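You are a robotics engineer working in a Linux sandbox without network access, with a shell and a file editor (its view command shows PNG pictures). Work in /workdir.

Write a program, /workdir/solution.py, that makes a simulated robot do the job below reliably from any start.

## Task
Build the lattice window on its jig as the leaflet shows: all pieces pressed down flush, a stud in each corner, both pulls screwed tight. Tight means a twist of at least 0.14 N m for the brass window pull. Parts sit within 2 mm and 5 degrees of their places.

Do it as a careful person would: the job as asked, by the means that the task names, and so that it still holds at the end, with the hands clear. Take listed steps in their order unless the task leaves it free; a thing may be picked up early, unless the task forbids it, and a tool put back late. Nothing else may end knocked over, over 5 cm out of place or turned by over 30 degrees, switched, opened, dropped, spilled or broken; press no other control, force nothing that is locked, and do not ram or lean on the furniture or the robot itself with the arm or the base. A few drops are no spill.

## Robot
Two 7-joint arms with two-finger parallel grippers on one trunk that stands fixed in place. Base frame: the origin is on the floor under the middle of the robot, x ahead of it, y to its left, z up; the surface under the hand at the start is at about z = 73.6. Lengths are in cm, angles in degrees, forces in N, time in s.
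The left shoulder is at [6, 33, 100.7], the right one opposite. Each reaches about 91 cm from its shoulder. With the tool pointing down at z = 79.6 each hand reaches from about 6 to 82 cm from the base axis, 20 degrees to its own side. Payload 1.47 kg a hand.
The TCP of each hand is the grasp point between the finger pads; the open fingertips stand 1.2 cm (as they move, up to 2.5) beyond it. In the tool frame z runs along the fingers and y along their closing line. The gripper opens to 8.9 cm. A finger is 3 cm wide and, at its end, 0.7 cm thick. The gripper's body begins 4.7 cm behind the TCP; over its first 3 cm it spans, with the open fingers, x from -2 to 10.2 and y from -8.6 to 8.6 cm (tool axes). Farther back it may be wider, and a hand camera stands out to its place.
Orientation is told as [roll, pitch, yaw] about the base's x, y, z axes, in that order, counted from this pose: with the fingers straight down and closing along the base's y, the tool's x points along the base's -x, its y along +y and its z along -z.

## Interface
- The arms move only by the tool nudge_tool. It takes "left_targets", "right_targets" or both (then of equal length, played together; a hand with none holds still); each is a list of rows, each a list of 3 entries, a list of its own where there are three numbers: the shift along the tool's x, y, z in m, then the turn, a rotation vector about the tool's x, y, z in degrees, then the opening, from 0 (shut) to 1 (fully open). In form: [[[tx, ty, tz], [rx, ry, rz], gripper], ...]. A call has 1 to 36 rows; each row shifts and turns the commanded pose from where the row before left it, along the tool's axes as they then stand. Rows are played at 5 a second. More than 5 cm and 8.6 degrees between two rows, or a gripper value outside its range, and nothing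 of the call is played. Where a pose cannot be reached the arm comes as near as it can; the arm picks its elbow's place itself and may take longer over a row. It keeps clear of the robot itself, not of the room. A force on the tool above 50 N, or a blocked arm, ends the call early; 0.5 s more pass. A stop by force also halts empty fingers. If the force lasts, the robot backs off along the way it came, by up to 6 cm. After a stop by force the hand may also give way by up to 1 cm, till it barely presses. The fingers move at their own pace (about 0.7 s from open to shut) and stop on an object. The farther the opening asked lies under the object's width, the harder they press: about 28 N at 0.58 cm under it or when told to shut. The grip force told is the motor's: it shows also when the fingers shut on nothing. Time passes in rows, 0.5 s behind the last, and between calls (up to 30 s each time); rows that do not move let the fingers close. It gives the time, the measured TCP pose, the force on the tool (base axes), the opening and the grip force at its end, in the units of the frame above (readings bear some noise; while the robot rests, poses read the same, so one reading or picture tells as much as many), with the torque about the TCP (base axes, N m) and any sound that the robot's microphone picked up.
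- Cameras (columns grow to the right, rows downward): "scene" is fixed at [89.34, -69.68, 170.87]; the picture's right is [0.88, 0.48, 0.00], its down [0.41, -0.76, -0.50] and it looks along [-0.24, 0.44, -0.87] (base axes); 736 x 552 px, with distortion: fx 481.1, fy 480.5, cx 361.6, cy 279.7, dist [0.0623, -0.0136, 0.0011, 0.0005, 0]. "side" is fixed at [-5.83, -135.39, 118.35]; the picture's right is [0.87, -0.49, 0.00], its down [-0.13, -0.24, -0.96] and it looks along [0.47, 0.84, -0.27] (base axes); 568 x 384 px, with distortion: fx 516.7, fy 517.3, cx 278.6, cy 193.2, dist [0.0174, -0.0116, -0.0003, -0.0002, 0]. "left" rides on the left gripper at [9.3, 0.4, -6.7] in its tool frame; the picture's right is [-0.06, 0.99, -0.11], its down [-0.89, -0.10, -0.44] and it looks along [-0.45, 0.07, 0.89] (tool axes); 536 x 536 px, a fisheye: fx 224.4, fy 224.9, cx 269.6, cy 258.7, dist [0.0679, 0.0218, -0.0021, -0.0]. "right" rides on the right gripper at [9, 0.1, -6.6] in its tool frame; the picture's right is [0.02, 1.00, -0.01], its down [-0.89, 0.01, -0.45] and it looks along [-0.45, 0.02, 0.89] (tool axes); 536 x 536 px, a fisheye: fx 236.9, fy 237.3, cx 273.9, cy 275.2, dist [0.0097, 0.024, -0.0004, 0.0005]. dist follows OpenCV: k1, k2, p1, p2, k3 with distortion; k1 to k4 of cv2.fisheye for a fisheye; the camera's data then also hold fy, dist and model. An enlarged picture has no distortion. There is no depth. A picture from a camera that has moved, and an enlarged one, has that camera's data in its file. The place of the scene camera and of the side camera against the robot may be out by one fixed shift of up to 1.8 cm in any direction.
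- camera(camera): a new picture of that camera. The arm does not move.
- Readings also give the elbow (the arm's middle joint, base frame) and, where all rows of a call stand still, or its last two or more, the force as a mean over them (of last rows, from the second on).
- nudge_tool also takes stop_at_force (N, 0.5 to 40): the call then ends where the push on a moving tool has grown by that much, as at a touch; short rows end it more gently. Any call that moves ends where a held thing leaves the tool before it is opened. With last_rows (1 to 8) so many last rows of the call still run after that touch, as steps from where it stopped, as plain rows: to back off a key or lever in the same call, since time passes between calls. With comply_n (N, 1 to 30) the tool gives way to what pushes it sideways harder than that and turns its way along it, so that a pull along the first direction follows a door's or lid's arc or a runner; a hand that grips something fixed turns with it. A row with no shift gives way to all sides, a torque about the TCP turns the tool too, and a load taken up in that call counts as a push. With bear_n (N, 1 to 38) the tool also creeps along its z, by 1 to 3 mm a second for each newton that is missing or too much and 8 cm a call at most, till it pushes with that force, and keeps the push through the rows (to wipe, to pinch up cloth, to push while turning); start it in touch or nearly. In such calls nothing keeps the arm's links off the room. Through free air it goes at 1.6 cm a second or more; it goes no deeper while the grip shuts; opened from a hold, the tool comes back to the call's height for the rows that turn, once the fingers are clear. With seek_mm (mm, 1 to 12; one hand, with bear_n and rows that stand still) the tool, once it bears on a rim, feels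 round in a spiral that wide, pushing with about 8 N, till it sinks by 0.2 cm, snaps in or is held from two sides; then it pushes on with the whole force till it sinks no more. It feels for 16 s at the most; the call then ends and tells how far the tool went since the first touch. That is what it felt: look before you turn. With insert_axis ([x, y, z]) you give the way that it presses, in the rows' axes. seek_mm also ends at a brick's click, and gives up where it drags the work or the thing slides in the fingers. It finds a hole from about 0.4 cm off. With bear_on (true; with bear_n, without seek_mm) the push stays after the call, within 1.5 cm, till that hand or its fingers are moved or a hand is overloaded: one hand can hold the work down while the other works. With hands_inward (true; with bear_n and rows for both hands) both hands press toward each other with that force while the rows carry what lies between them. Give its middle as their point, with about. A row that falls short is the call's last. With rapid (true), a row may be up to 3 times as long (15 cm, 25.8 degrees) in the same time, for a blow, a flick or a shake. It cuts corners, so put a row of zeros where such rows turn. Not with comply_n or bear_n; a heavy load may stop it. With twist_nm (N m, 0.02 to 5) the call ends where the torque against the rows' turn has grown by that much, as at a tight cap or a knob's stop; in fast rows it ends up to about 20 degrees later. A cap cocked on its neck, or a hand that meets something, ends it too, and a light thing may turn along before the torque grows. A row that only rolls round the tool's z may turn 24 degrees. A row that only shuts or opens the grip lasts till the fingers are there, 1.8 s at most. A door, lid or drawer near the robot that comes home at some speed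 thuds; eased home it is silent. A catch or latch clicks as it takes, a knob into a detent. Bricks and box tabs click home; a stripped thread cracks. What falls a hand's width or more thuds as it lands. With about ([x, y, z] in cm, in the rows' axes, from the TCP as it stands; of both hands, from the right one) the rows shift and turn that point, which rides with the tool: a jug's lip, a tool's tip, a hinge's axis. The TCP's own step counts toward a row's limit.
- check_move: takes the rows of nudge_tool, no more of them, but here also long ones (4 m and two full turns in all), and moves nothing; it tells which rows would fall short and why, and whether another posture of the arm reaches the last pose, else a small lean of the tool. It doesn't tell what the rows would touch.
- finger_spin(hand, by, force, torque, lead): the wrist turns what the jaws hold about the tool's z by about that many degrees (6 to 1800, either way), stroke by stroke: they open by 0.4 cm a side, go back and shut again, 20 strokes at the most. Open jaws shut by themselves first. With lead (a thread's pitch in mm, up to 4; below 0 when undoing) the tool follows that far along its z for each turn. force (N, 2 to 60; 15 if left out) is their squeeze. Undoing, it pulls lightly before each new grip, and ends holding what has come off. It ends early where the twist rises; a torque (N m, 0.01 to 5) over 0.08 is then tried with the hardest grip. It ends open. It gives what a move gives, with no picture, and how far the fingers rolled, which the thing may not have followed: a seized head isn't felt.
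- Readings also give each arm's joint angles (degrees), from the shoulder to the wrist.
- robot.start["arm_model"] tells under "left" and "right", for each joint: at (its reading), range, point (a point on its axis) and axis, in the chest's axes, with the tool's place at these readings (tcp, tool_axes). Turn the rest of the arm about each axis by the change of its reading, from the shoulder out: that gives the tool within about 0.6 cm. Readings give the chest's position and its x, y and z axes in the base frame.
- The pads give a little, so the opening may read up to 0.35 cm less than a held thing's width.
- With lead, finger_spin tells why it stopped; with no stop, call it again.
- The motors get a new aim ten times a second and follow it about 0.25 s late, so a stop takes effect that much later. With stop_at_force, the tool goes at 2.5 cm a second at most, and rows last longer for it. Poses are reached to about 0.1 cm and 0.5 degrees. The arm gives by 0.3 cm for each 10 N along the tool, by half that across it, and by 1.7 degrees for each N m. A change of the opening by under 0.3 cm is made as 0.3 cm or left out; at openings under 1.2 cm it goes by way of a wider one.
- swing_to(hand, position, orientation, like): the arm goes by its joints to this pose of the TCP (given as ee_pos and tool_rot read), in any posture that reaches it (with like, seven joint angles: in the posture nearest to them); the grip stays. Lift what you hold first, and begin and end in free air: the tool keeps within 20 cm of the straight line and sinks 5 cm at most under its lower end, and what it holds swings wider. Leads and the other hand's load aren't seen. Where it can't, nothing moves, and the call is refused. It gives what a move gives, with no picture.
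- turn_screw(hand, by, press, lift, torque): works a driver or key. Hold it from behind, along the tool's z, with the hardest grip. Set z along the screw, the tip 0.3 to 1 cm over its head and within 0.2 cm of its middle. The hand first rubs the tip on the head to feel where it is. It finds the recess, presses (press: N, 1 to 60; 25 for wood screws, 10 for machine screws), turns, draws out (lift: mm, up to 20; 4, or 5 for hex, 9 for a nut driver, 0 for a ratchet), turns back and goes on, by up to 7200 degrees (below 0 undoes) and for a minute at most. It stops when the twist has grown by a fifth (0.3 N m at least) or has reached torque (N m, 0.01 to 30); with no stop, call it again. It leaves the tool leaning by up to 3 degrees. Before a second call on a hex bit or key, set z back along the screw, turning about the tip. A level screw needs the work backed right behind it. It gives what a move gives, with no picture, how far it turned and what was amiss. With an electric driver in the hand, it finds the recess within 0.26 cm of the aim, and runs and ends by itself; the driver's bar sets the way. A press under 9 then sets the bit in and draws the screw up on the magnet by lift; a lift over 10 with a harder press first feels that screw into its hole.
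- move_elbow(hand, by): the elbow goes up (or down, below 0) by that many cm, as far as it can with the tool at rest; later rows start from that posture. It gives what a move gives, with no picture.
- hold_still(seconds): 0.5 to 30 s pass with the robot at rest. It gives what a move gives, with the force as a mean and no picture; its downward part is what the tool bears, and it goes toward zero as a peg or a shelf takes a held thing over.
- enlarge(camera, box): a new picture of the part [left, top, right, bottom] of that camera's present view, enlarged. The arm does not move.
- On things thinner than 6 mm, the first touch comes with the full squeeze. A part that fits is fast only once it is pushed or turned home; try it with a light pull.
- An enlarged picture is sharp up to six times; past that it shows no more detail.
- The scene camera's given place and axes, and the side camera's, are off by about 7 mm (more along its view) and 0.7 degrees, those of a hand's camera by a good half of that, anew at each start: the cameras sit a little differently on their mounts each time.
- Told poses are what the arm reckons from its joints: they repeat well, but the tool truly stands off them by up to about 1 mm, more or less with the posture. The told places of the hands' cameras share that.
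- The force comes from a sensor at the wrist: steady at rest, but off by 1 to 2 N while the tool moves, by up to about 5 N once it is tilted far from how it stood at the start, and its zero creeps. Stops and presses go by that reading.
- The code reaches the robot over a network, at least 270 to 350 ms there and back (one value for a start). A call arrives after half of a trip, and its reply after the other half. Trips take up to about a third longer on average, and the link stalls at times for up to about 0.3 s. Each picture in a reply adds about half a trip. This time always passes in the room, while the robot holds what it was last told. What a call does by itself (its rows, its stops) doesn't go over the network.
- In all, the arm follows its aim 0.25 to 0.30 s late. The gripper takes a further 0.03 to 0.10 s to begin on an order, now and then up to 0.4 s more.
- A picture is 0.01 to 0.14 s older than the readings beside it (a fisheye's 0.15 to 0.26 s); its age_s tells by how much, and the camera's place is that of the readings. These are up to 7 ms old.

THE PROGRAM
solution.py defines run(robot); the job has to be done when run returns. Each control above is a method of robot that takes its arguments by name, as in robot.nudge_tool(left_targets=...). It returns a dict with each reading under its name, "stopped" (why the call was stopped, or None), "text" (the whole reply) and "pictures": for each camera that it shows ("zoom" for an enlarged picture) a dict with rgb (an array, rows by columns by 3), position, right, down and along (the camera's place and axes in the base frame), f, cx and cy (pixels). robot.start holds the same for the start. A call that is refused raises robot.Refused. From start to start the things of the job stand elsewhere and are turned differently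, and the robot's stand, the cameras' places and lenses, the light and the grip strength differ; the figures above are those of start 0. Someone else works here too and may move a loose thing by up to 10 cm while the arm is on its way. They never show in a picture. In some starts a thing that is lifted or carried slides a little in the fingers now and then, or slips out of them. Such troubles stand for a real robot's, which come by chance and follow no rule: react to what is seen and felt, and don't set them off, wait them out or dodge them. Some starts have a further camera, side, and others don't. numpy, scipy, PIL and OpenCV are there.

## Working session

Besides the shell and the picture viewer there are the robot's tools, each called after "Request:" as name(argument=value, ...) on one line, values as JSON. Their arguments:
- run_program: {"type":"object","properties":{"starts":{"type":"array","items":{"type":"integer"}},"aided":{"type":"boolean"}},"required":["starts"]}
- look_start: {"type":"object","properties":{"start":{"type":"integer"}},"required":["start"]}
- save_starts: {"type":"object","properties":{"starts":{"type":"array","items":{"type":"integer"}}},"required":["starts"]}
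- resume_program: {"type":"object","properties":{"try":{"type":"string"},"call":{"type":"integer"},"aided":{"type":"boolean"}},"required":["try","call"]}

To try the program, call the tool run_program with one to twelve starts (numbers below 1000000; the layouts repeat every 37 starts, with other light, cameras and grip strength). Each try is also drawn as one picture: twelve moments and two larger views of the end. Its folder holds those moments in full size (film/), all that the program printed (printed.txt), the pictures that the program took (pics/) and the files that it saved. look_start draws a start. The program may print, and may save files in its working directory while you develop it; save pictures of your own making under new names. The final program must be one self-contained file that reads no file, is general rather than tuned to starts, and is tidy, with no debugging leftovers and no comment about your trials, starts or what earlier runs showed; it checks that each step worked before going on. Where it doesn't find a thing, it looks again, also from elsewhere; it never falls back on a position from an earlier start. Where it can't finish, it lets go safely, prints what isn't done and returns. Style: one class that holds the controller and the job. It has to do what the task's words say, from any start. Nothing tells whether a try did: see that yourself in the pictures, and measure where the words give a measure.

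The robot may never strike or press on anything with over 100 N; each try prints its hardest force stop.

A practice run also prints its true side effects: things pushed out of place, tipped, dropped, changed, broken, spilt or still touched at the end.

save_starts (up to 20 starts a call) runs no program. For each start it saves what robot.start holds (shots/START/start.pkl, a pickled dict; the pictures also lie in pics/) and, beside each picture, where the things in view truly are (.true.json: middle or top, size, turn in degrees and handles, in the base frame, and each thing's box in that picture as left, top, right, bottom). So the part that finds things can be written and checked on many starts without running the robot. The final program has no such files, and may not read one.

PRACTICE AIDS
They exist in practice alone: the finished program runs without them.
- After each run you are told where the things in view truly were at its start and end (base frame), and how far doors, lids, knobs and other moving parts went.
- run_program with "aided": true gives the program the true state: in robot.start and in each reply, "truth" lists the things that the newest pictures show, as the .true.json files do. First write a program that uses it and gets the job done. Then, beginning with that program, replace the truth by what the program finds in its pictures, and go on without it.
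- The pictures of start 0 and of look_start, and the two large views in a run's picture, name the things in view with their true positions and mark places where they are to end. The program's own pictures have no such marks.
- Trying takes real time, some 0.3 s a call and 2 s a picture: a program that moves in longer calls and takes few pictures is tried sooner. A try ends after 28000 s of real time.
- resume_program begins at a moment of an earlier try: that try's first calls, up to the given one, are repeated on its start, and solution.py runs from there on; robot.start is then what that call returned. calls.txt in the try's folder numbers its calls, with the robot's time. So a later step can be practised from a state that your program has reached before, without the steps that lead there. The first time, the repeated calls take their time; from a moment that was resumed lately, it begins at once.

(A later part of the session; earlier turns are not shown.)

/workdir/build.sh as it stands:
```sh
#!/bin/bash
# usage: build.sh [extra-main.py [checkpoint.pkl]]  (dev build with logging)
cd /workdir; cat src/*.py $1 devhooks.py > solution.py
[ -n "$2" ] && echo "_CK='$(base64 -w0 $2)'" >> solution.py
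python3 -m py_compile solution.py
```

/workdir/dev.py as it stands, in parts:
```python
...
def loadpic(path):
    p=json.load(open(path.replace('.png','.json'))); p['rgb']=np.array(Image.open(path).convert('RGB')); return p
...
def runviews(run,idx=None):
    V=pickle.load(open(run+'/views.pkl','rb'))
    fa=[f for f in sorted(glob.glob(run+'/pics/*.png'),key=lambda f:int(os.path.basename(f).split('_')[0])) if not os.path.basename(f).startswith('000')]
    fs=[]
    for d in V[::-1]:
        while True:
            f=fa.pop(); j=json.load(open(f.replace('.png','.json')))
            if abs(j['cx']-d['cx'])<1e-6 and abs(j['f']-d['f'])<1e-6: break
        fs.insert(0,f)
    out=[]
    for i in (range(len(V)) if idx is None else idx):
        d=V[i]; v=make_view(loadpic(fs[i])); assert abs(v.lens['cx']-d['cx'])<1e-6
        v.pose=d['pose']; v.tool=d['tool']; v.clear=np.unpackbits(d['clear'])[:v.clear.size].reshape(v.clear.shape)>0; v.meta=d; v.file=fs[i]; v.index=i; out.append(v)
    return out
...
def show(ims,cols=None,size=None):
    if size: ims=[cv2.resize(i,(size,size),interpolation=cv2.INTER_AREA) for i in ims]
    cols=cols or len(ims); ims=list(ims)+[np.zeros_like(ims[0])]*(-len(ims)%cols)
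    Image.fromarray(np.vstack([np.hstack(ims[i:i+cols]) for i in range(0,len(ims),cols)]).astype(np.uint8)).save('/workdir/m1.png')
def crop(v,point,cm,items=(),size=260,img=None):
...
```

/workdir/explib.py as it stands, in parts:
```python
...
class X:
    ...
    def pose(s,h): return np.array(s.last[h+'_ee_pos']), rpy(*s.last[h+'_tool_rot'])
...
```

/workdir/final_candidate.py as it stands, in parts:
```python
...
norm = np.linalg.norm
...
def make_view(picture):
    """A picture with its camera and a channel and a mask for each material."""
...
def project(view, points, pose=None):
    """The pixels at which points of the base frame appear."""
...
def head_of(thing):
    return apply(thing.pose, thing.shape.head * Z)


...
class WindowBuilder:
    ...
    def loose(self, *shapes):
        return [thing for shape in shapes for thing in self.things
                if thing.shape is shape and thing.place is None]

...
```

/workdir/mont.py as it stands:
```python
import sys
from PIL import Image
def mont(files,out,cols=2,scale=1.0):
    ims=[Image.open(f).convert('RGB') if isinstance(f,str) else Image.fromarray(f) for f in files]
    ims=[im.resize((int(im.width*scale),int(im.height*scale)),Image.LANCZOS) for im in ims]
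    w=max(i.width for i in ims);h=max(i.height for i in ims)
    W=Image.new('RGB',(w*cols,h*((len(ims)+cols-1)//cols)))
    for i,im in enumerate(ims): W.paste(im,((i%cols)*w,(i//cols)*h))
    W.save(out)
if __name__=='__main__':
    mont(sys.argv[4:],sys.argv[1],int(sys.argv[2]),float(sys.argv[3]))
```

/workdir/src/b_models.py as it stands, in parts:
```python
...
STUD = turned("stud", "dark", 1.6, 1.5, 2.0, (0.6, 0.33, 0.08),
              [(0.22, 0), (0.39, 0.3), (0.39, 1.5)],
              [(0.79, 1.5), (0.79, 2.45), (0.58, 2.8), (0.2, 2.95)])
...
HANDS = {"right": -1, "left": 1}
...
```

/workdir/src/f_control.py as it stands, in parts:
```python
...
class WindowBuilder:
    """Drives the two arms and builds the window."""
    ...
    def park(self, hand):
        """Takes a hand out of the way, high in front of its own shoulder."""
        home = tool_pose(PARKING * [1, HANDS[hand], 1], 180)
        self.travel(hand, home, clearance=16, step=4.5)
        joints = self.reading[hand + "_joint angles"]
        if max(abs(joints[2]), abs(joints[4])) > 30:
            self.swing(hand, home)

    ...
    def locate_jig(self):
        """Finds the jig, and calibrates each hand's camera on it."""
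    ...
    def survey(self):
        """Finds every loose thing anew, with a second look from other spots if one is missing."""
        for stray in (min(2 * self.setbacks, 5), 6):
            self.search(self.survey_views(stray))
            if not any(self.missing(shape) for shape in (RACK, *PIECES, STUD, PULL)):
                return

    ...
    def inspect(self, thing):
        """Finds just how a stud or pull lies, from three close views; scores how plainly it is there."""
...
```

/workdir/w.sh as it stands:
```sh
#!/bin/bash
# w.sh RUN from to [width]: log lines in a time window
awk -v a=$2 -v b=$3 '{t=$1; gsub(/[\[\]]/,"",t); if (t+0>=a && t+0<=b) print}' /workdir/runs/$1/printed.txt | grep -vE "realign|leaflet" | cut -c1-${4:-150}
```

Request:
run_program(starts=[27,28,29,30,31,32,33,34,35,36])

```text
start 27: the program ran to its end; ended at 2025 s after 963 calls; force stops 0; side effects: none; picture: runs/066_start27/film.png
truly, at the start (base frame, cm): long frame piece middle [52.5, 14.9, 75.5], turned -1.0 degrees; long frame piece middle [54.6, 19.4, 75.5], turned 1.0 degrees; long lattice bar middle [53.3, 23.5, 75.5], turned -2.0 degrees; long lattice bar middle [60.8, -40.6, 75.5], turned -175.0 degrees; long lattice bar middle [64.2, -56.6, 75.5], turned 20.0 degrees; short frame piece middle [52.9, 28.9, 75.5], turned -179.0 degrees; short frame piece middle [62.2, -46.6, 75.5], turned -169.0 degrees; short lattice bar middle [56.7, -32.5, 75.5], turned 1.0 degrees; short lattice bar middle [63.6, -25.1, 75.5], turned 3.0 degrees; short lattice bar middle [69.8, 41.9, 75.5], turned 16.0 degrees; short lattice bar middle [59.8, -51.7, 75.5], turned 8.0 degrees; short lattice bar middle [56.6, -37.5, 75.5], turned -176.0 degrees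; iron corner stud middle [35.8, 2.5, 76.0], turned -13.0 degrees; iron corner stud middle [42.7, -14.3, 76.0], turned 178.0 degrees; iron corner stud middle [45.2, -25.1, 76.0], turned 10.0 degrees; iron corner stud middle [46.1, 9.5, 76.0], turned -97.0 degrees
truly, at the end (base frame, cm): long frame piece middle [68.3, -5.9, 76.7], turned 93.0 degrees; long frame piece middle [48.7, -7.0, 76.7], turned -87.0 degrees; long lattice bar middle [54.0, -6.7, 76.7], turned 93.0 degrees; long lattice bar middle [58.5, -6.5, 76.7], turned -87.0 degrees; long lattice bar middle [63.1, -6.2, 76.7], turned 93.0 degrees; short frame piece middle [57.7, 7.3, 76.7], turned -177.0 degrees; short frame piece middle [59.4, -20.3, 76.7], turned -177.0 degrees; short lattice bar middle [58.5, -6.4, 76.7], turned 3.0 degrees; short lattice bar middle [58.3, -2.1, 76.7], turned 3.0 degrees; short lattice bar middle [58.0, 2.3, 76.7], turned 3.0 degrees; short lattice bar middle [59.1, -15.2, 76.7], turned 3.0 degrees; short lattice bar middle [58.8, -10.8, 76.7], turned -177.0 degrees; iron corner stud middle [69.2, -19.7, 77.4], turned 152.0 degrees; iron corner stud middle [67.5, 7.9, 77.4], turned 157.0 degrees; iron corner stud middle [49.6, -20.8, 77.4], turned 13.0 degrees; iron corner stud middle [47.4, 6.8, 78.2], turned -120.0 degrees
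A move for part 3 failed; looking at everything again.
A move for part 5 failed; looking at everything again.
A move for part 16 failed; looking at everything again.
A pull was turned up to a twist of 0.38 N m.
A pull was turned up to a twist of 0.28 N m.
The window is built.

start 28: the program ran to its end; ended at 1695 s after 862 calls; force stops 0; side effects: none; picture: runs/066_start28/film.png
truly, at the start (base frame, cm): long frame piece middle [52.2, 17.5, 73.9], turned 12.0 degrees; long frame piece middle [57.0, -50.5, 73.9], turned -177.0 degrees; long lattice bar middle [73.6, -66.1, 73.9], turned -135.0 degrees; long lattice bar middle [57.5, 25.4, 73.9], turned 1.0 degrees; long lattice bar middle [57.9, 29.5, 73.9], turned -2.0 degrees; short frame piece middle [61.4, -31.6, 73.9], turned -7.0 degrees; short frame piece middle [59.8, -37.8, 73.9], turned -4.0 degrees; short lattice bar middle [57.0, -42.0, 73.9], turned 0.0 degrees; short lattice bar middle [64.4, -45.4, 73.9], turned 179.0 degrees; short lattice bar middle [58.2, 34.5, 73.9], turned -1.0 degrees; short lattice bar middle [59.9, -54.7, 73.9], turned 7.0 degrees; short lattice bar middle [58.0, 7.7, 73.9], turned -6.0 degrees; iron corner stud middle [38.6, -12.8, 74.5], turned 30.0 degrees; iron corner stud middle [46.8, -9.3, 74.5], turned -48.0 degrees; iron corner stud middle [39.2, 7.4, 74.5], turned -159.0 degrees; iron corner stud middle [47.3, -26.3, 73.8], turned -159.0 degrees
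truly, at the end (base frame, cm): long frame piece middle [50.9, -10.8, 75.1], turned 90.0 degrees; long frame piece middle [70.5, -10.7, 75.1], turned -90.0 degrees; long lattice bar middle [65.3, -10.8, 75.1], turned -90.0 degrees; long lattice bar middle [56.1, -10.8, 75.1], turned -90.0 degrees; long lattice bar middle [60.7, -10.8, 75.1], turned -90.0 degrees; short frame piece middle [60.7, 3.0, 75.1], turned 0.0 degrees; short frame piece middle [60.7, -24.6, 75.1], turned 0.0 degrees; short lattice bar middle [60.7, -10.8, 75.1], turned 0.0 degrees; short lattice bar middle [60.7, -15.2, 75.1], turned -180.0 degrees; short lattice bar middle [60.7, -2.0, 75.1], turned 0.0 degrees; short lattice bar middle [60.7, -19.6, 75.1], turned 0.0 degrees; short lattice bar middle [60.7, -6.4, 75.1], turned 0.0 degrees; iron corner stud middle [50.9, 3.0, 75.9], turned 61.0 degrees; iron corner stud middle [70.5, -24.6, 75.9], turned -27.0 degrees; iron corner stud middle [50.9, -24.5, 75.9], turned 170.0 degrees; iron corner stud middle [70.4, 3.1, 75.9], turned 119.0 degrees
A move for part 7 failed; looking at everything again.
A move for part 16 failed; looking at everything again.
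A move for part 16 failed; looking at everything again.
A pull was turned up to a twist of 0.59 N m.
A pull was turned up to a twist of 0.35 N m.
The window is built.

start 29: the program ran to its end; ended at 1843 s after 866 calls; force stops 0; side effects: none; picture: runs/066_start29/film.png
truly, at the start (base frame, cm): long frame piece middle [60.3, 26.9, 75.9], turned 6.0 degrees; long frame piece middle [63.7, 31.8, 75.9], turned 6.0 degrees; long lattice bar middle [63.5, -33.2, 75.9], turned -179.0 degrees; long lattice bar middle [60.5, 37.4, 75.9], turned 2.0 degrees; long lattice bar middle [54.9, 42.0, 75.9], turned 12.0 degrees; short frame piece middle [59.9, -17.1, 75.9], turned -3.0 degrees; short frame piece middle [68.0, -24.1, 75.9], turned 11.0 degrees; short lattice bar middle [41.4, -25.7, 75.9], turned 95.0 degrees; short lattice bar middle [58.3, -29.4, 75.9], turned 2.0 degrees; short lattice bar middle [66.8, 50.4, 75.9], turned -164.0 degrees; short lattice bar middle [66.7, -38.7, 75.9], turned 6.0 degrees; short lattice bar middle [59.0, -47.7, 75.9], turned 14.0 degrees; iron corner stud middle [44.9, 31.1, 76.5], turned 53.0 degrees; iron corner stud middle [50.7, 17.1, 76.5], turned 28.0 degrees; iron corner stud middle [41.9, 24.3, 76.5], turned -70.0 degrees; iron corner stud middle [50.9, -1.9, 76.5], turned 10.0 degrees
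truly, at the end (base frame, cm): long frame piece middle [54.0, 5.5, 77.1], turned -89.0 degrees; long frame piece middle [73.6, 5.7, 77.1], turned -89.0 degrees; long lattice bar middle [63.8, 5.6, 77.1], turned -89.0 degrees; long lattice bar middle [68.4, 5.7, 77.1], turned -89.0 degrees; long lattice bar middle [59.2, 5.6, 77.1], turned -89.0 degrees; short frame piece middle [63.7, 19.4, 77.1], turned 1.0 degrees; short frame piece middle [64.0, -8.2, 77.1], turned 0.0 degrees; short lattice bar middle [63.8, 10.0, 77.1], turned -179.0 degrees; short lattice bar middle [63.8, 5.6, 77.1], turned 1.0 degrees; short lattice bar middle [63.7, 14.4, 77.1], turned -179.0 degrees; short lattice bar middle [63.9, 1.2, 77.1], turned 1.0 degrees; short lattice bar middle [63.9, -3.2, 77.1], turned 1.0 degrees; iron corner stud middle [73.5, 19.5, 77.9], turned 46.0 degrees; iron corner stud middle [54.2, -8.2, 77.9], turned -26.0 degrees; iron corner stud middle [53.9, 19.3, 77.9], turned -77.0 degrees; iron corner stud middle [73.8, -8.0, 77.9], turned 100.0 degrees
A move for part 16 failed; looking at everything again.
A pull was turned up to a twist of 0.24 N m.
A pull was turned up to a twist of 0.59 N m.
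The window is built.

start 30: the program ran to its end; ended at 1669 s after 795 calls; force stops 0; side effects: none; picture: runs/066_start30/film.png
truly, at the start (base frame, cm): long frame piece middle [63.1, 12.7, 75.1], turned -10.0 degrees; long frame piece middle [65.3, 18.5, 75.1], turned -5.0 degrees; long lattice bar middle [62.5, 22.7, 75.1], turned -6.0 degrees; long lattice bar middle [51.2, -66.8, 75.1], turned -14.0 degrees; long lattice bar middle [59.7, 32.3, 75.1], turned 6.0 degrees; short frame piece middle [59.8, -27.0, 75.1], turned -6.0 degrees; short frame piece middle [67.4, -54.3, 75.1], turned 9.0 degrees; short lattice bar middle [58.6, -39.1, 75.1], turned 173.0 degrees; short lattice bar middle [57.6, -43.8, 75.1], turned -13.0 degrees; short lattice bar middle [39.9, -44.0, 75.1], turned 76.0 degrees; short lattice bar middle [62.5, 26.6, 75.1], turned -8.0 degrees; short lattice bar middle [58.5, -33.4, 75.1], turned 179.0 degrees; iron corner stud middle [41.8, -5.4, 75.7], turned -121.0 degrees; iron corner stud middle [49.0, -9.6, 75.7], turned -69.0 degrees; iron corner stud middle [45.2, -28.2, 75.7], turned -6.0 degrees; iron corner stud middle [40.3, -25.4, 75.7], turned 95.0 degrees
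truly, at the end (base frame, cm): long frame piece middle [72.6, -8.6, 76.3], turned 85.0 degrees; long frame piece middle [53.1, -6.9, 76.3], turned -95.0 degrees; long lattice bar middle [62.9, -7.7, 76.3], turned -95.0 degrees; long lattice bar middle [67.5, -8.1, 76.3], turned 85.0 degrees; long lattice bar middle [58.3, -7.3, 76.3], turned -95.0 degrees; short frame piece middle [64.1, 6.0, 76.3], turned -5.0 degrees; short frame piece middle [61.7, -21.5, 76.3], turned -5.0 degrees; short lattice bar middle [62.9, -7.7, 76.3], turned 175.0 degrees; short lattice bar middle [62.5, -12.1, 76.3], turned -5.0 degrees; short lattice bar middle [62.1, -16.5, 76.3], turned 175.0 degrees; short lattice bar middle [63.6, 1.0, 76.3], turned -5.0 degrees; short lattice bar middle [63.2, -3.3, 76.3], turned 175.0 degrees; iron corner stud middle [73.8, 5.1, 77.1], turned -139.0 degrees; iron corner stud middle [51.9, -20.6, 77.1], turned -60.0 degrees; iron corner stud middle [71.5, -22.3, 77.1], turned 3.0 degrees; iron corner stud middle [54.3, 6.9, 77.1], turned 96.0 degrees
A move for part 4 failed; looking at everything again.
A pull was turned up to a twist of 0.48 N m.
A pull was turned up to a twist of 0.28 N m.
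The window is built.

start 31: the program ran to its end; ended at 1850 s after 838 calls; force stops 0; side effects: none; picture: runs/066_start31/film.png
truly, at the start (base frame, cm): long frame piece middle [54.2, 31.3, 75.1], turned -176.0 degrees; long frame piece middle [60.4, 23.5, 75.1], turned 180.0 degrees; long lattice bar middle [48.2, -50.9, 75.1], turned -179.0 degrees; long lattice bar middle [56.5, 20.2, 75.1], turned 180.0 degrees; long lattice bar middle [65.0, 38.6, 75.1], turned 167.0 degrees; short frame piece middle [53.8, -25.9, 75.1], turned 0.0 degrees; short frame piece middle [51.2, -32.9, 75.1], turned 2.0 degrees; short lattice bar middle [59.9, -38.1, 75.1], turned -8.0 degrees; short lattice bar middle [53.4, -41.7, 75.1], turned 0.0 degrees; short lattice bar middle [52.3, -46.6, 75.1], turned 2.0 degrees; short lattice bar middle [54.6, 15.9, 75.1], turned 3.0 degrees; short lattice bar middle [45.2, -61.9, 75.1], turned 150.0 degrees; iron corner stud middle [38.8, 17.7, 75.7], turned 71.0 degrees; iron corner stud middle [38.2, 13.7, 75.7], turned 9.0 degrees; iron corner stud middle [57.1, 13.5, 75.7], turned 43.0 degrees; iron corner stud middle [34.3, -12.6, 75.7], turned 167.0 degrees
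truly, at the end (base frame, cm): long frame piece middle [48.5, -6.0, 76.3], turned 86.0 degrees; long frame piece middle [68.0, -7.4, 76.3], turned 86.0 degrees; long lattice bar middle [53.7, -6.3, 76.3], turned -94.0 degrees; long lattice bar middle [58.3, -6.7, 76.3], turned 86.0 degrees; long lattice bar middle [62.8, -7.0, 76.3], turned 86.0 degrees; short frame piece middle [59.3, 7.1, 76.3], turned -4.0 degrees; short frame piece middle [57.3, -20.4, 76.3], turned -4.0 degrees; short lattice bar middle [58.5, -2.3, 76.3], turned -4.0 degrees; short lattice bar middle [58.2, -6.7, 76.3], turned -4.0 degrees; short lattice bar middle [57.9, -11.0, 76.3], turned -4.0 degrees; short lattice bar middle [58.9, 2.1, 76.3], turned 176.0 degrees; short lattice bar middle [57.6, -15.5, 76.3], turned 176.0 degrees; iron corner stud middle [69.0, 6.4, 77.1], turned 76.0 degrees; iron corner stud middle [67.0, -21.1, 77.1], turned -33.0 degrees; iron corner stud middle [47.5, -19.7, 77.1], turned 57.0 degrees; iron corner stud middle [49.5, 7.8, 77.1], turned -175.0 degrees
A pull was turned up to a twist of 0.33 N m.
A pull was turned up to a twist of 0.23 N m.
The window is built.

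start 32: the program ran to its end; ended at 1690 s after 765 calls; force stops 0; side effects: none; picture: runs/066_start32/film.png
truly, at the start (base frame, cm): long frame piece middle [61.3, 38.8, 75.6], turned 5.0 degrees; long frame piece middle [59.9, 17.6, 75.6], turned 4.0 degrees; long lattice bar middle [64.2, -55.8, 75.6], turned 178.0 degrees; long lattice bar middle [54.9, 29.5, 75.6], turned -3.0 degrees; long lattice bar middle [76.1, -61.7, 75.6], turned 27.0 degrees; short frame piece middle [56.4, -28.7, 75.6], turned 2.0 degrees; short frame piece middle [59.1, -48.4, 75.6], turned 2.0 degrees; short lattice bar middle [57.4, -39.4, 75.6], turned 1.0 degrees; short lattice bar middle [61.4, -43.8, 75.6], turned 3.0 degrees; short lattice bar middle [59.9, -35.7, 75.6], turned 1.0 degrees; short lattice bar middle [57.8, 12.3, 75.6], turned 14.0 degrees; short lattice bar middle [61.1, 23.6, 75.6], turned 178.0 degrees; iron corner stud middle [45.2, -25.1, 76.2], turned 30.0 degrees; iron corner stud middle [41.5, 10.2, 76.2], turned -100.0 degrees; iron corner stud middle [51.1, -22.9, 76.2], turned -174.0 degrees; iron corner stud middle [44.3, -32.4, 76.2], turned -64.0 degrees
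truly, at the end (base frame, cm): long frame piece middle [54.3, -8.0, 76.8], turned -88.0 degrees; long frame piece middle [74.0, -7.4, 76.8], turned 92.0 degrees; long lattice bar middle [64.2, -7.8, 76.8], turned 92.0 degrees; long lattice bar middle [59.6, -7.9, 76.8], turned -88.0 degrees; long lattice bar middle [68.8, -7.6, 76.8], turned 92.0 degrees; short frame piece middle [63.7, 6.1, 76.8], turned 2.0 degrees; short frame piece middle [64.6, -21.5, 76.8], turned 2.0 degrees; short lattice bar middle [64.3, -12.1, 76.8], turned 2.0 degrees; short lattice bar middle [64.4, -16.5, 76.8], turned 2.0 degrees; short lattice bar middle [64.1, -7.7, 76.8], turned 2.0 degrees; short lattice bar middle [64.0, -3.3, 76.8], turned 2.0 degrees; short lattice bar middle [63.9, 1.1, 76.8], turned -178.0 degrees; iron corner stud middle [74.5, -21.2, 77.6], turned -25.0 degrees; iron corner stud middle [53.9, 5.7, 77.6], turned -97.0 degrees; iron corner stud middle [73.5, 6.4, 77.6], turned -132.0 degrees; iron corner stud middle [54.8, -21.8, 77.6], turned -24.0 degrees
A pull was turned up to a twist of 0.42 N m.
A pull was turned up to a twist of 0.46 N m.
The window is built.

start 33: the program ran to its end; ended at 1687 s after 742 calls; force stops 0; side effects: none; picture: runs/066_start33/film.png
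truly, at the start (base frame, cm): long frame piece middle [62.6, 15.0, 75.5], turned 1.0 degrees; long frame piece middle [59.8, 26.0, 75.5], turned 4.0 degrees; long lattice bar middle [63.0, 19.7, 75.5], turned -4.0 degrees; long lattice bar middle [54.1, 33.0, 75.5], turned 12.0 degrees; long lattice bar middle [75.0, -64.1, 75.5], turned -157.0 degrees; short frame piece middle [45.9, -38.9, 75.5], turned 99.0 degrees; short frame piece middle [69.7, -56.6, 75.5], turned -151.0 degrees; short lattice bar middle [67.3, -37.3, 75.5], turned -7.0 degrees; short lattice bar middle [63.0, -27.0, 75.5], turned -3.0 degrees; short lattice bar middle [64.6, -46.1, 75.5], turned 18.0 degrees; short lattice bar middle [56.3, 48.2, 75.5], turned 150.0 degrees; short lattice bar middle [63.3, -30.5, 75.5], turned -180.0 degrees; iron corner stud middle [41.1, -9.0, 76.1], turned -113.0 degrees; iron corner stud middle [52.0, -21.3, 76.1], turned 47.0 degrees; iron corner stud middle [45.8, -23.4, 76.1], turned -151.0 degrees; iron corner stud middle [39.8, 5.0, 76.1], turned 50.0 degrees
truly, at the end (base frame, cm): long frame piece middle [73.4, -4.3, 76.7], turned 94.0 degrees; long frame piece middle [53.8, -5.6, 76.7], turned -86.0 degrees; long lattice bar middle [63.6, -5.0, 76.7], turned -86.0 degrees; long lattice bar middle [59.0, -5.3, 76.7], turned -86.0 degrees; long lattice bar middle [68.2, -4.6, 76.7], turned -86.0 degrees; short frame piece middle [62.7, 8.8, 76.7], turned -176.0 degrees; short frame piece middle [64.6, -18.7, 76.7], turned -176.0 degrees; short lattice bar middle [63.9, -9.3, 76.7], turned 4.0 degrees; short lattice bar middle [63.3, -0.6, 76.7], turned 4.0 degrees; short lattice bar middle [64.2, -13.7, 76.7], turned 4.0 degrees; short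 lattice bar middle [62.9, 3.8, 76.7], turned -176.0 degrees; short lattice bar middle [63.6, -4.9, 76.7], turned -176.0 degrees; iron corner stud middle [52.9, 8.1, 77.5], turned -74.0 degrees; iron corner stud middle [72.4, 9.5, 77.5], turned 53.0 degrees; iron corner stud middle [74.3, -18.0, 77.5], turned 174.0 degrees; iron corner stud middle [54.8, -19.4, 77.5], turned 29.0 degrees
A pull was turned up to a twist of 0.29 N m.
A pull was turned up to a twist of 0.45 N m.
The window is built.

start 34: the program ran to its end; ended at 1689 s after 777 calls; force stops 0; side effects: none; picture: runs/066_start34/film.png
truly, at the start (base frame, cm): long frame piece middle [59.4, 7.2, 74.9], turned -6.0 degrees; long frame piece middle [59.3, 30.2, 74.9], turned -2.0 degrees; long lattice bar middle [51.5, -40.6, 74.9], turned 3.0 degrees; long lattice bar middle [58.6, 23.7, 74.9], turned -180.0 degrees; long lattice bar middle [49.8, -50.8, 74.9], turned 167.0 degrees; short frame piece middle [51.4, -36.1, 74.9], turned 0.0 degrees; short frame piece middle [50.5, -73.9, 74.9], turned -2.0 degrees; short lattice bar middle [53.3, -45.9, 74.9], turned 2.0 degrees; short lattice bar middle [58.1, 13.2, 74.9], turned -19.0 degrees; short lattice bar middle [42.9, -55.0, 74.9], turned -14.0 degrees; short lattice bar middle [68.4, 15.9, 74.9], turned -17.0 degrees; short lattice bar middle [63.4, -69.6, 74.9], turned 179.0 degrees; iron corner stud middle [42.6, 19.1, 75.5], turned 100.0 degrees; iron corner stud middle [40.8, 14.9, 75.5], turned -19.0 degrees; iron corner stud middle [54.3, -32.7, 74.8], turned -3.0 degrees; iron corner stud middle [35.9, -34.8, 75.5], turned 82.0 degrees
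truly, at the end (base frame, cm): long frame piece middle [68.7, -16.1, 76.1], turned -96.0 degrees; long frame piece middle [49.2, -14.1, 76.1], turned -96.0 degrees; long lattice bar middle [63.5, -15.6, 76.1], turned 84.0 degrees; long lattice bar middle [54.4, -14.7, 76.1], turned 84.0 degrees; long lattice bar middle [59.0, -15.1, 76.1], turned -96.0 degrees; short frame piece middle [60.4, -1.4, 76.1], turned -6.0 degrees; short frame piece middle [57.6, -28.9, 76.1], turned -6.0 degrees; short lattice bar middle [59.0, -15.1, 76.1], turned -6.0 degrees; short lattice bar middle [59.4, -10.8, 76.1], turned 174.0 degrees; short lattice bar middle [58.5, -19.5, 76.1], turned -6.0 degrees; short lattice bar middle [59.8, -6.4, 76.1], turned -6.0 degrees; short lattice bar middle [58.1, -23.9, 76.1], turned 174.0 degrees; iron corner stud middle [70.1, -2.4, 76.9], turned 74.0 degrees; iron corner stud middle [50.6, -0.4, 76.9], turned -26.0 degrees; iron corner stud middle [67.4, -29.8, 76.9], turned 4.0 degrees; iron corner stud middle [47.9, -27.9, 76.9], turned 93.0 degrees
A pull was turned up to a twist of 0.36 N m.
A pull was turned up to a twist of 0.39 N m.
The window is built.

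start 35: the program ran to its end; ended at 1819 s after 879 calls; force stops 0; side effects: none; picture: runs/066_start35/film.png
truly, at the start (base frame, cm): long frame piece middle [66.4, 18.7, 75.6], turned 3.0 degrees; long frame piece middle [65.8, 33.7, 75.6], turned -165.0 degrees; long lattice bar middle [80.2, -51.7, 75.6], turned 164.0 degrees; long lattice bar middle [62.9, -45.0, 75.6], turned -179.0 degrees; long lattice bar middle [62.2, -40.3, 75.6], turned 178.0 degrees; short frame piece middle [61.4, -63.5, 75.6], turned 35.0 degrees; short frame piece middle [70.2, 43.3, 75.6], turned 34.0 degrees; short lattice bar middle [68.9, -31.6, 75.6], turned 11.0 degrees; short lattice bar middle [76.9, 29.3, 75.6], turned -173.0 degrees; short lattice bar middle [64.9, -27.4, 75.6], turned -164.0 degrees; short lattice bar middle [65.1, 23.6, 75.6], turned 0.0 degrees; short lattice bar middle [67.0, -22.0, 75.6], turned -176.0 degrees; iron corner stud middle [54.8, -13.4, 76.2], turned -16.0 degrees; iron corner stud middle [54.2, 5.6, 76.2], turned 65.0 degrees; iron corner stud middle [52.5, -36.0, 76.2], turned 112.0 degrees; iron corner stud middle [56.8, -1.2, 75.9], turned -75.0 degrees
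truly, at the end (base frame, cm): long frame piece middle [79.6, -2.4, 76.8], turned 91.0 degrees; long frame piece middle [60.0, -2.7, 76.8], turned 91.0 degrees; long lattice bar middle [74.4, -2.5, 76.8], turned -89.0 degrees; long lattice bar middle [69.8, -2.6, 76.8], turned -89.0 degrees; long lattice bar middle [65.2, -2.6, 76.8], turned -89.0 degrees; short frame piece middle [70.0, -16.4, 76.8], turned 1.0 degrees; short frame piece middle [69.6, 11.2, 76.8], turned 1.0 degrees; short lattice bar middle [69.9, -11.3, 76.8], turned 1.0 degrees; short lattice bar middle [69.7, 6.2, 76.8], turned -179.0 degrees; short lattice bar middle [69.9, -6.9, 76.8], turned -179.0 degrees; short lattice bar middle [69.7, 1.8, 76.8], turned 1.0 degrees; short lattice bar middle [69.8, -2.5, 76.8], turned -179.0 degrees; iron corner stud middle [59.8, 11.1, 77.6], turned 37.0 degrees; iron corner stud middle [79.8, -16.2, 77.6], turned 64.0 degrees; iron corner stud middle [60.2, -16.5, 77.6], turned 136.0 degrees; iron corner stud middle [79.4, 11.3, 77.6], turned -9.0 degrees
A move for part 8 failed; looking at everything again.
A pull was turned up to a twist of 0.23 N m.
A pull was turned up to a twist of 0.24 N m.
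The window is built.

start 36: the program ran to its end; ended at 1865 s after 895 calls; force stops 0; side effects: none; picture: runs/066_start36/film.png
truly, at the start (base frame, cm): long frame piece middle [70.1, -51.9, 74.7], turned -173.0 degrees; long frame piece middle [68.8, -61.9, 74.7], turned 16.0 degrees; long lattice bar middle [75.4, 27.3, 74.7], turned -9.0 degrees; long lattice bar middle [73.9, 33.9, 74.7], turned -11.0 degrees; long lattice bar middle [75.3, 22.2, 74.7], turned 178.0 degrees; short frame piece middle [70.9, -22.3, 74.7], turned -1.0 degrees; short frame piece middle [74.0, -28.1, 74.7], turned -9.0 degrees; short lattice bar middle [55.3, -29.4, 74.7], turned -84.0 degrees; short lattice bar middle [77.1, -35.5, 74.7], turned -19.0 degrees; short lattice bar middle [79.7, -44.2, 74.7], turned -1.0 degrees; short lattice bar middle [74.3, 45.3, 74.7], turned -7.0 degrees; short lattice bar middle [68.4, 17.9, 74.7], turned 3.0 degrees; iron corner stud middle [78.1, 37.8, 75.2], turned -52.0 degrees; iron corner stud middle [52.3, -6.5, 75.2], turned -108.0 degrees; iron corner stud middle [58.8, -18.3, 75.2], turned -31.0 degrees; iron corner stud middle [53.5, 12.1, 75.2], turned 135.0 degrees
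truly, at the end (base frame, cm): long frame piece middle [85.3, -3.5, 75.9], turned -95.0 degrees; long frame piece middle [65.7, -1.8, 75.9], turned 85.0 degrees; long lattice bar middle [75.5, -2.7, 75.9], turned -95.0 degrees; long lattice bar middle [70.9, -2.3, 75.9], turned -95.0 degrees; long lattice bar middle [80.1, -3.1, 75.9], turned 85.0 degrees; short frame piece middle [76.7, 11.1, 75.9], turned -5.0 degrees; short frame piece middle [74.3, -16.4, 75.9], turned -5.0 degrees; short lattice bar middle [75.5, -2.7, 75.9], turned -5.0 degrees; short lattice bar middle [74.7, -11.4, 75.9], turned -5.0 degrees; short lattice bar middle [75.1, -7.0, 75.9], turned -5.0 degrees; short lattice bar middle [76.2, 6.1, 75.9], turned -5.0 degrees; short lattice bar middle [75.8, 1.7, 75.9], turned -5.0 degrees; iron corner stud middle [86.5, 10.2, 76.6], turned -86.0 degrees; iron corner stud middle [66.9, 11.9, 76.6], turned -86.0 degrees; iron corner stud middle [84.1, -17.2, 76.6], turned 114.0 degrees; iron corner stud middle [64.6, -15.6, 76.6], turned 96.0 degrees
A move for part 7 failed; looking at everything again.
A move for part 16 failed; looking at everything again.
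A pull was turned up to a twist of 0.45 N m.
A pull was turned up to a twist of 0.25 N m.
The window is built.
```

```bash
cd /workdir; ls runs/066_start27; ls runs/066_start27/film; grep -n "camera\|enlarge" runs/066_start27/calls.txt | awk '$2>1180' | awk '{printf "%s@%s:%s  ", $1,$2,substr($4,1,3)}'; echo; ls runs/066_start27/pics | grep png | tail -50 | tr '\n' ' '
```

```text
calls.txt
film
film.png
pics
printed.txt
solution.py
00_0s.png
01_56s.png
02_107s.png
03_200s.png
04_308s.png
05_473s.png
06_690s.png
07_849s.png
08_1048s.png
09_1360s.png
10_1678s.png
11_2025s.png
623:623@1181.6:enl  626:626@1198.3:enl  633:633@1207.2:enl  641:641@1221.2:enl  656:656@1250.7:enl  659:659@1269.0:enl  664:664@1275.4:enl  679:679@1308.2:enl  681:681@1311.2:enl  683:683@1314.2:enl  685:685@1317.4:enl  687:687@1326.1:enl  694:694@1335.0:enl  699:699@1345.7:enl  712:712@1372.3:enl  718:718@1387.8:enl  720:720@1390.7:enl  722:722@1393.7:enl  724:724@1396.5:enl  726:726@1399.3:enl  729:729@1405.6:enl  731:731@1408.5:enl  733:733@1411.6:enl  735:735@1414.4:enl  737:737@1417.3:enl  740:740@1425.7:enl  742:742@1428.5:enl  744:744@1431.6:enl  749:749@1446.1:enl  756:756@1455.0:enl  769:769@1479.9:enl  771:771@1483.0:enl  773:773@1486.0:enl  775:775@1489.9:enl  778:778@1499.2:enl  783:783@1505.5:enl  789:789@1519.9:enl  803:803@1548.9:enl  808:808@1562.0:enl  813:813@1568.3:enl  819:819@1579.4:enl  881:881@1778.8:enl  885:885@1789.4:enl  890:890@1795.7:enl  895:895@1807.2:enl  958:958@2015.6:enl  
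629_left.png 650_zoom.png 654_zoom.png 659_zoom.png 664_zoom.png 682_zoom.png 685_zoom.png 692_zoom.png 700_zoom.png 716_zoom.png 719_zoom.png 724_zoom.png 740_zoom.png 742_zoom.png 744_zoom.png 746_zoom.png 748_zoom.png 755_zoom.png 760_zoom.png 774_zoom.png 780_zoom.png 782_zoom.png 784_zoom.png 786_zoom.png 788_zoom.png 791_zoom.png 793_zoom.png 795_zoom.png 797_zoom.png 799_zoom.png 802_zoom.png 804_zoom.png 806_zoom.png 812_zoom.png 819_zoom.png 832_zoom.png 834_zoom.png 836_zoom.png 838_zoom.png 841_zoom.png 846_zoom.png 853_zoom.png 867_zoom.png 872_zoom.png 877_zoom.png 883_zoom.png 948_zoom.png 952_zoom.png 957_zoom.png 962_zoom.png 
```

View /workdir/runs/066_start27/film.png

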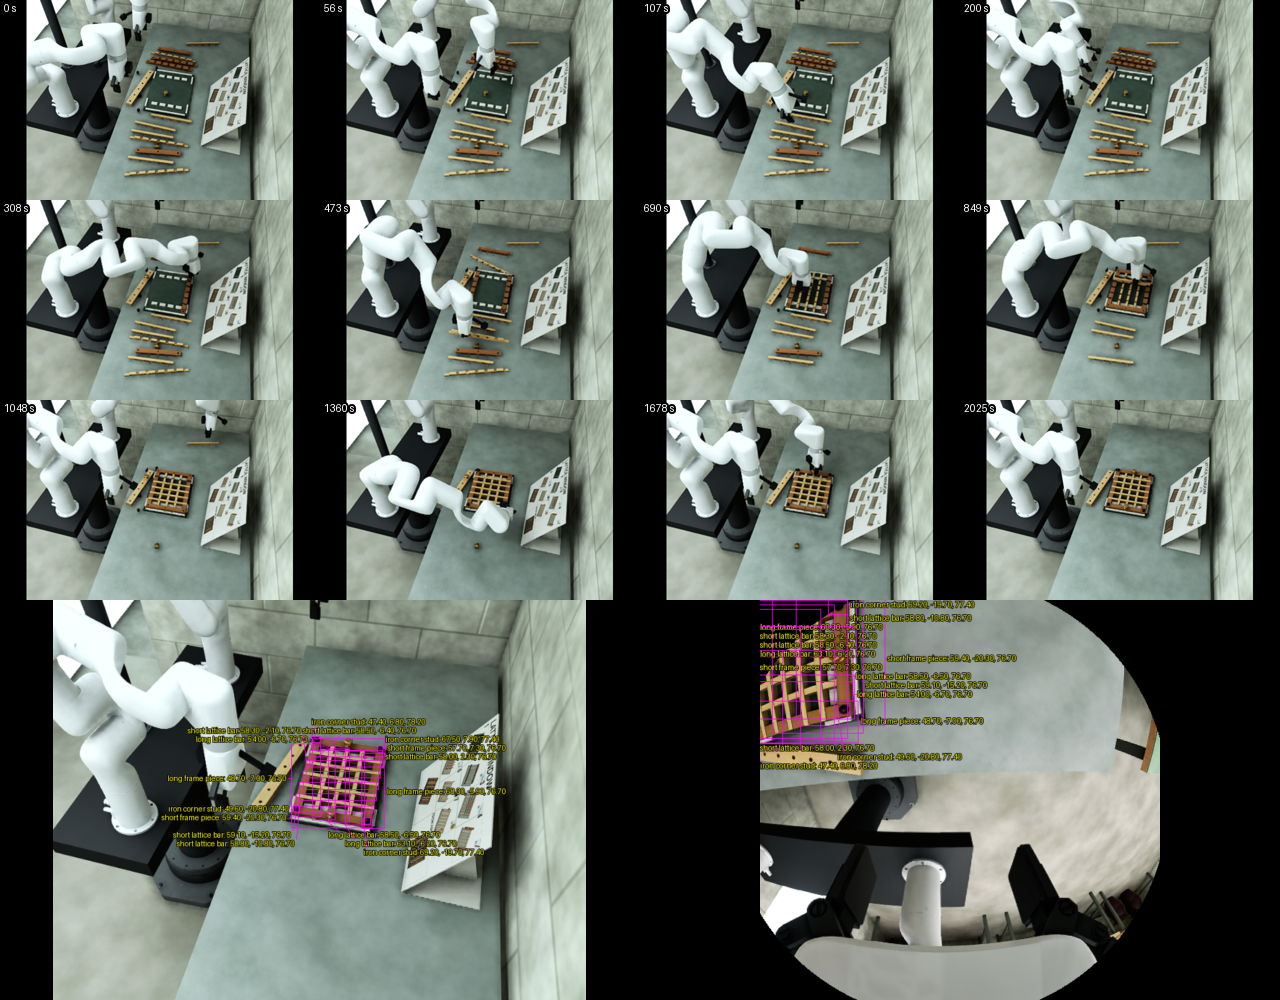

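```bash
cd /workdir && cat > t32.py <<'E'
from dev import *
run='runs/066_start27'
fs=sorted(glob.glob(run+'/pics/*.png'),key=lambda f:int(os.path.basename(f).split('_')[0]))
calls=[l.split() for l in open(run+'/calls.txt') if 'camera' in l or 'enlarge' in l]
fs=[f for f in fs if not os.path.basename(f).startswith('000')]
print(len(fs),len(calls))
P=np.array([47.85,6.75,78.2]); ims=[]
for f,c in list(zip(fs[::-1],calls[::-1]))[:50][::-1]:
    v=make_view(loadpic(f)); px=project(v,P); n=v.clear.shape[0]
    if 15<px[0]<n-15 and 15<px[1]<n-15 and norm(P-v.pose[:3,3])<33:
        im=crop(v,P,3.2,size=200); cv2.putText(im,c[0]+'@'+c[1],(3,14),0,0.5,(0,255,255),1); ims.append(im)
show(ims,7)
E
python3 t32.py; sed -n 625,660p runs/066_start27/calls.txt | cut -c1-110
```

```text
183 183
625 1198.0 s nudge_tool
626 1198.3 s enlarge
627 1200.2 s nudge_tool
628 1201.7 s nudge_tool
629 1202.8 s nudge_tool
630 1204.2 s nudge_tool
631 1205.3 s nudge_tool
632 1206.8 s nudge_tool
633 1207.2 s enlarge
634 1209.7 s nudge_tool
635 1211.1 s nudge_tool
636 1213.2 s nudge_tool
637 1214.4 s move_elbow
638 1215.5 s move_elbow
639 1216.7 s move_elbow
640 1220.8 s nudge_tool
641 1221.2 s enlarge
642 1223.3 s nudge_tool
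643 1227.0 s nudge_tool
644 1228.5 s nudge_tool
645 1229.7 s nudge_tool
646 1231.2 s nudge_tool
647 1233.5 s nudge_tool
648 1235.0 s nudge_tool
649 1236.7 s nudge_tool
650 1238.3 s move_elbow
651 1240.6 s nudge_tool
652 1243.3 s nudge_tool
653 1245.3 s nudge_tool
654 1246.9 s nudge_tool
655 1250.4 s nudge_tool
656 1250.7 s enlarge
657 1262.5 s nudge_tool
658 1268.6 s nudge_tool
659 1269.0 s enlarge
660 1270.9 s nudge_tool
```

View /workdir/m1.png

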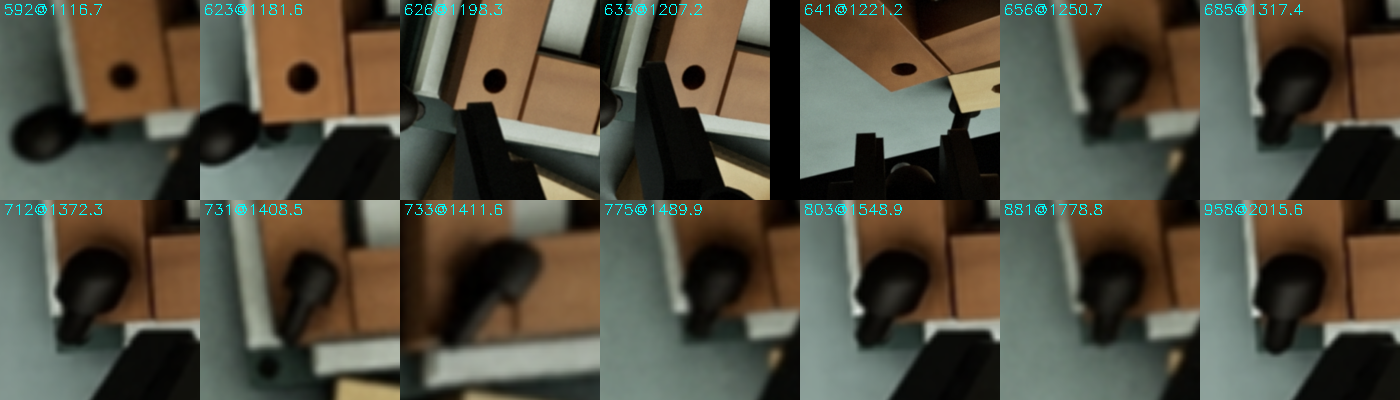

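```bash
cd /workdir && grep -H "beside" runs/0[4-6]*/printed.txt | awk '{n++; if($4=="False" || $3>0.25 || $3<-0.25) print} END{print n}' | cut -c1-120; cat > t33.py <<'E'
from dev import *
run='runs/066_start27'
fs=sorted(glob.glob(run+'/pics/*.png'),key=lambda f:int(os.path.basename(f).split('_')[0]))
calls=[l.split() for l in open(run+'/calls.txt') if 'camera' in l or 'enlarge' in l]
fs=[f for f in fs if not os.path.basename(f).startswith('000')]
P=np.array([46.1,9.5,76.0]); ims=[]
for f,c in zip(fs,calls):
    v=make_view(loadpic(f)); px=project(v,P); n=v.clear.shape[0]
    if abs(px[0]/n-.5)<.22 and abs(px[1]/n-.5)<.22 and norm(P-v.pose[:3,3])<25 and float(c[1])<1230:
        im=crop(v,P,3.2,size=240); cv2.putText(im,c[0]+'@'+c[1],(3,14),0,0.5,(0,255,255),1); ims.append(im)
show(ims,6)
E
python3 t33.py
```

```text
runs/055_start92/printed.txt:[1355]   beside 0.97 True [ 0.1  0.4 -0.3]
418
```

View /workdir/m1.png

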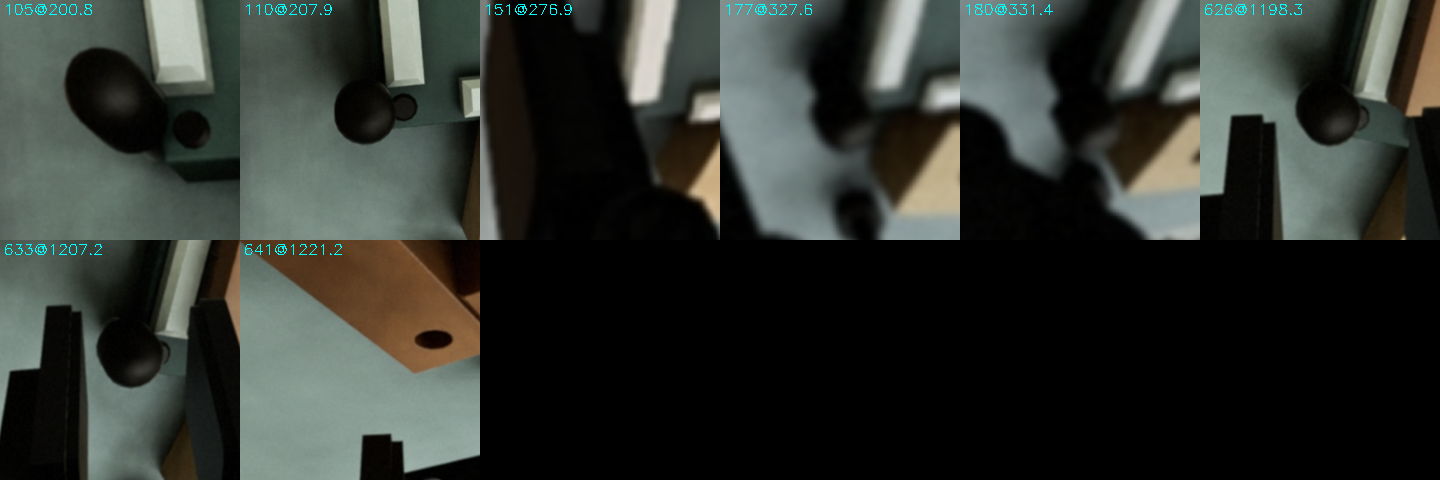

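```bash
cd /workdir && ./w.sh 055_start92 1325 1420 170 | grep -v elbow; cat > x_sv.py <<'E'


def run(robot):
    b = WindowBuilder(robot)
    for hand in HANDS:
        b.park(hand)
    b.locate_jig()
    b.survey()
    t = min(b.loose(STUD), key=lambda t: norm(head_of(t)[:2] - [46.1, 9.5]))
    b.setbacks = 2
    for _ in range(5):
        b.inspect(t)
E
./build.sh x_sv.py
```

```text
[1328] inspect pull [ 64.46 -18.18   1.39] [0.02 1.   0.03] 0.94 views 141 
[1328] survey missing [] views 131
[1328] move pull 0.33 from [ 75.58 -24.31  76.79] [0. 0. 1.] to [ 66.78 -14.53  76.75] [0. 0. 1.] 0 4.2
[1328] take pull right [0.  0.  1.6] 0 4.2
[1346]   closed  2.68 [ 0.03 -0.01 -0.02]
[1351]   hole [ 0.02 -0.03  0.01] 1.0 view 146
[1355]   beside 0.97 True [ 0.1  0.4 -0.3]
[1356]   in hand [-0.06  0.    0.02] [-0.02  0.31  0.  ] 0.43 
[1361]   DIP [0.05 0.03 0.01] [ 0.  -0.2  0.1] False
[1364] screw right 0.0 180
```

Request:
run_program(starts=[27], aided=true)

```text
start 27: the program ran to its end; ended at 326 s after 181 calls; force stops 0; side effects: none; picture: runs/067_start27/film.png
truly, at the start (base frame, cm): long frame piece middle [52.5, 14.9, 75.5], turned -1.0 degrees; long frame piece middle [54.6, 19.4, 75.5], turned 1.0 degrees; long lattice bar middle [53.3, 23.5, 75.5], turned -2.0 degrees; long lattice bar middle [60.8, -40.6, 75.5], turned -175.0 degrees; long lattice bar middle [64.2, -56.6, 75.5], turned 20.0 degrees; short frame piece middle [52.9, 28.9, 75.5], turned -179.0 degrees; short frame piece middle [62.2, -46.6, 75.5], turned -169.0 degrees; short lattice bar middle [56.7, -32.5, 75.5], turned 1.0 degrees; short lattice bar middle [63.6, -25.1, 75.5], turned 3.0 degrees; short lattice bar middle [69.8, 41.9, 75.5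], turned 16.0 degrees; short lattice bar middle [59.8, -51.7, 75.5], turned 8.0 degrees; short lattice bar middle [56.6, -37.5, 75.5], turned -176.0 degrees; iron corner stud middle [35.8, 2.5, 76.0], turned -13.0 degrees; iron corner stud middle [42.7, -14.3, 76.0], turned 178.0 degrees; iron corner stud middle [45.2, -25.1, 76.0], turned 10.0 degrees; iron corner stud middle [46.1, 9.5, 76.0], turned -97.0 degrees
truly, at the end (base frame, cm): long frame piece middle [52.5, 14.9, 75.5], turned -1.0 degrees; long frame piece middle [54.6, 19.4, 75.5], turned 1.0 degrees; long lattice bar middle [53.3, 23.5, 75.5], turned -2.0 degrees; long lattice bar middle [60.8, -40.6, 75.5], turned -175.0 degrees; long lattice bar middle [64.2, -56.6, 75.5], turned 20.0 degrees; short frame piece middle [52.9, 28.9, 75.5], turned -179.0 degrees; short frame piece middle [62.2, -46.6, 75.5], turned -169.0 degrees; short lattice bar middle [56.7, -32.5, 75.5], turned 1.0 degrees; short lattice bar middle [63.6, -25.1, 75.5], turned 3.0 degrees; short lattice bar middle [69.8, 41.9, 75.5], turned 16.0 degrees; short lattice bar middle [59.8, -51.7, 75.5], turned 8.0 degrees; short lattice bar middle [56.6, -37.5, 75.5], turned -176.0 degrees; iron corner stud middle [35.8, 2.5, 76.0], turned -13.0 degrees; iron corner stud middle [42.7, -14.3, 76.0], turned 178.0 degrees; iron corner stud middle [45.2, -25.1, 76.0], turned 10.0 degrees; iron corner stud middle [46.1, 9.5, 76.0], turned -97.0 degrees
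46  1.96] [-0.74 -0.1   0.67] 0.77 views 60 ALT
                                                                                                                                                                                                                                                                                                                                                                                                                                                                                                                                                                                                                                                                                                                                                                                                                                                                                                                                                                                                                                                                                                                                                                                                                                                                                                                                                                                                                                                                                                                                                                                                                                                                                                                                                                                                                                                                                                                                                                                                                                                                                                                                                                                                                                                                                                                                                                                                                                                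                                                                                                  .
```

```bash
cd /workdir && cp final_candidate.py solution.py; grep "inspect\|calibrated" runs/067_start27/printed.txt | cut -c1-150
```

```text
[43] calibrated right [58.47 -6.54 75.79] 3.43 [0.34 0.5  0.05] [ 0.32  0.05 -0.02] 0.99
[73] calibrated left [58.52 -6.53 75.8 ] 3.72 [-0.15  0.42 -0.51] [-0.06  0.54  0.01] 0.99
[130] inspect pull [58.   -8.64  1.17] [ 0.54  0.84 -0.05] 0.26 views 17 
[156] inspect pull [ 60.78 -44.     1.28] [ 0.24 -0.97  0.02] 0.95 views 20 
[168] inspect stud [ 42.6  -14.2    1.14] [ 0.15 -0.87  0.46] 0.8 views 23 
[177] inspect stud [ 45.08 -25.14   2.03] [0. 0. 1.] 0.96 views 26 
[185] inspect stud [35.73  2.48  2.03] [0. 0. 1.] 0.97 views 29 
[211] inspect stud [46.09  9.46  1.89] [-0.73 -0.21  0.65] 0.75 views 32 
[261] inspect pull [64.77 -8.16  2.51] [-0.93  0.36  0.02] 0.96 views 45 
[280] inspect stud [46.03  9.43  2.04] [0. 0. 1.] 0.79 views 48 ALT
[293] inspect stud [46.09  9.45  1.94] [-0.85 -0.18  0.49] 0.71 views 51 
[302] inspect stud [46.07  9.48  1.98] [-0.71 -0.06  0.71] 0.75 views 54 ALT
[315] inspect stud [46.09  9.44  1.94] [-0.71 -0.2   0.68] 0.74 views 57 
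[325] inspect stud [46.07  9.46  1.96] [-0.74 -0.1   0.67] 0.77 views 60 ALT
```

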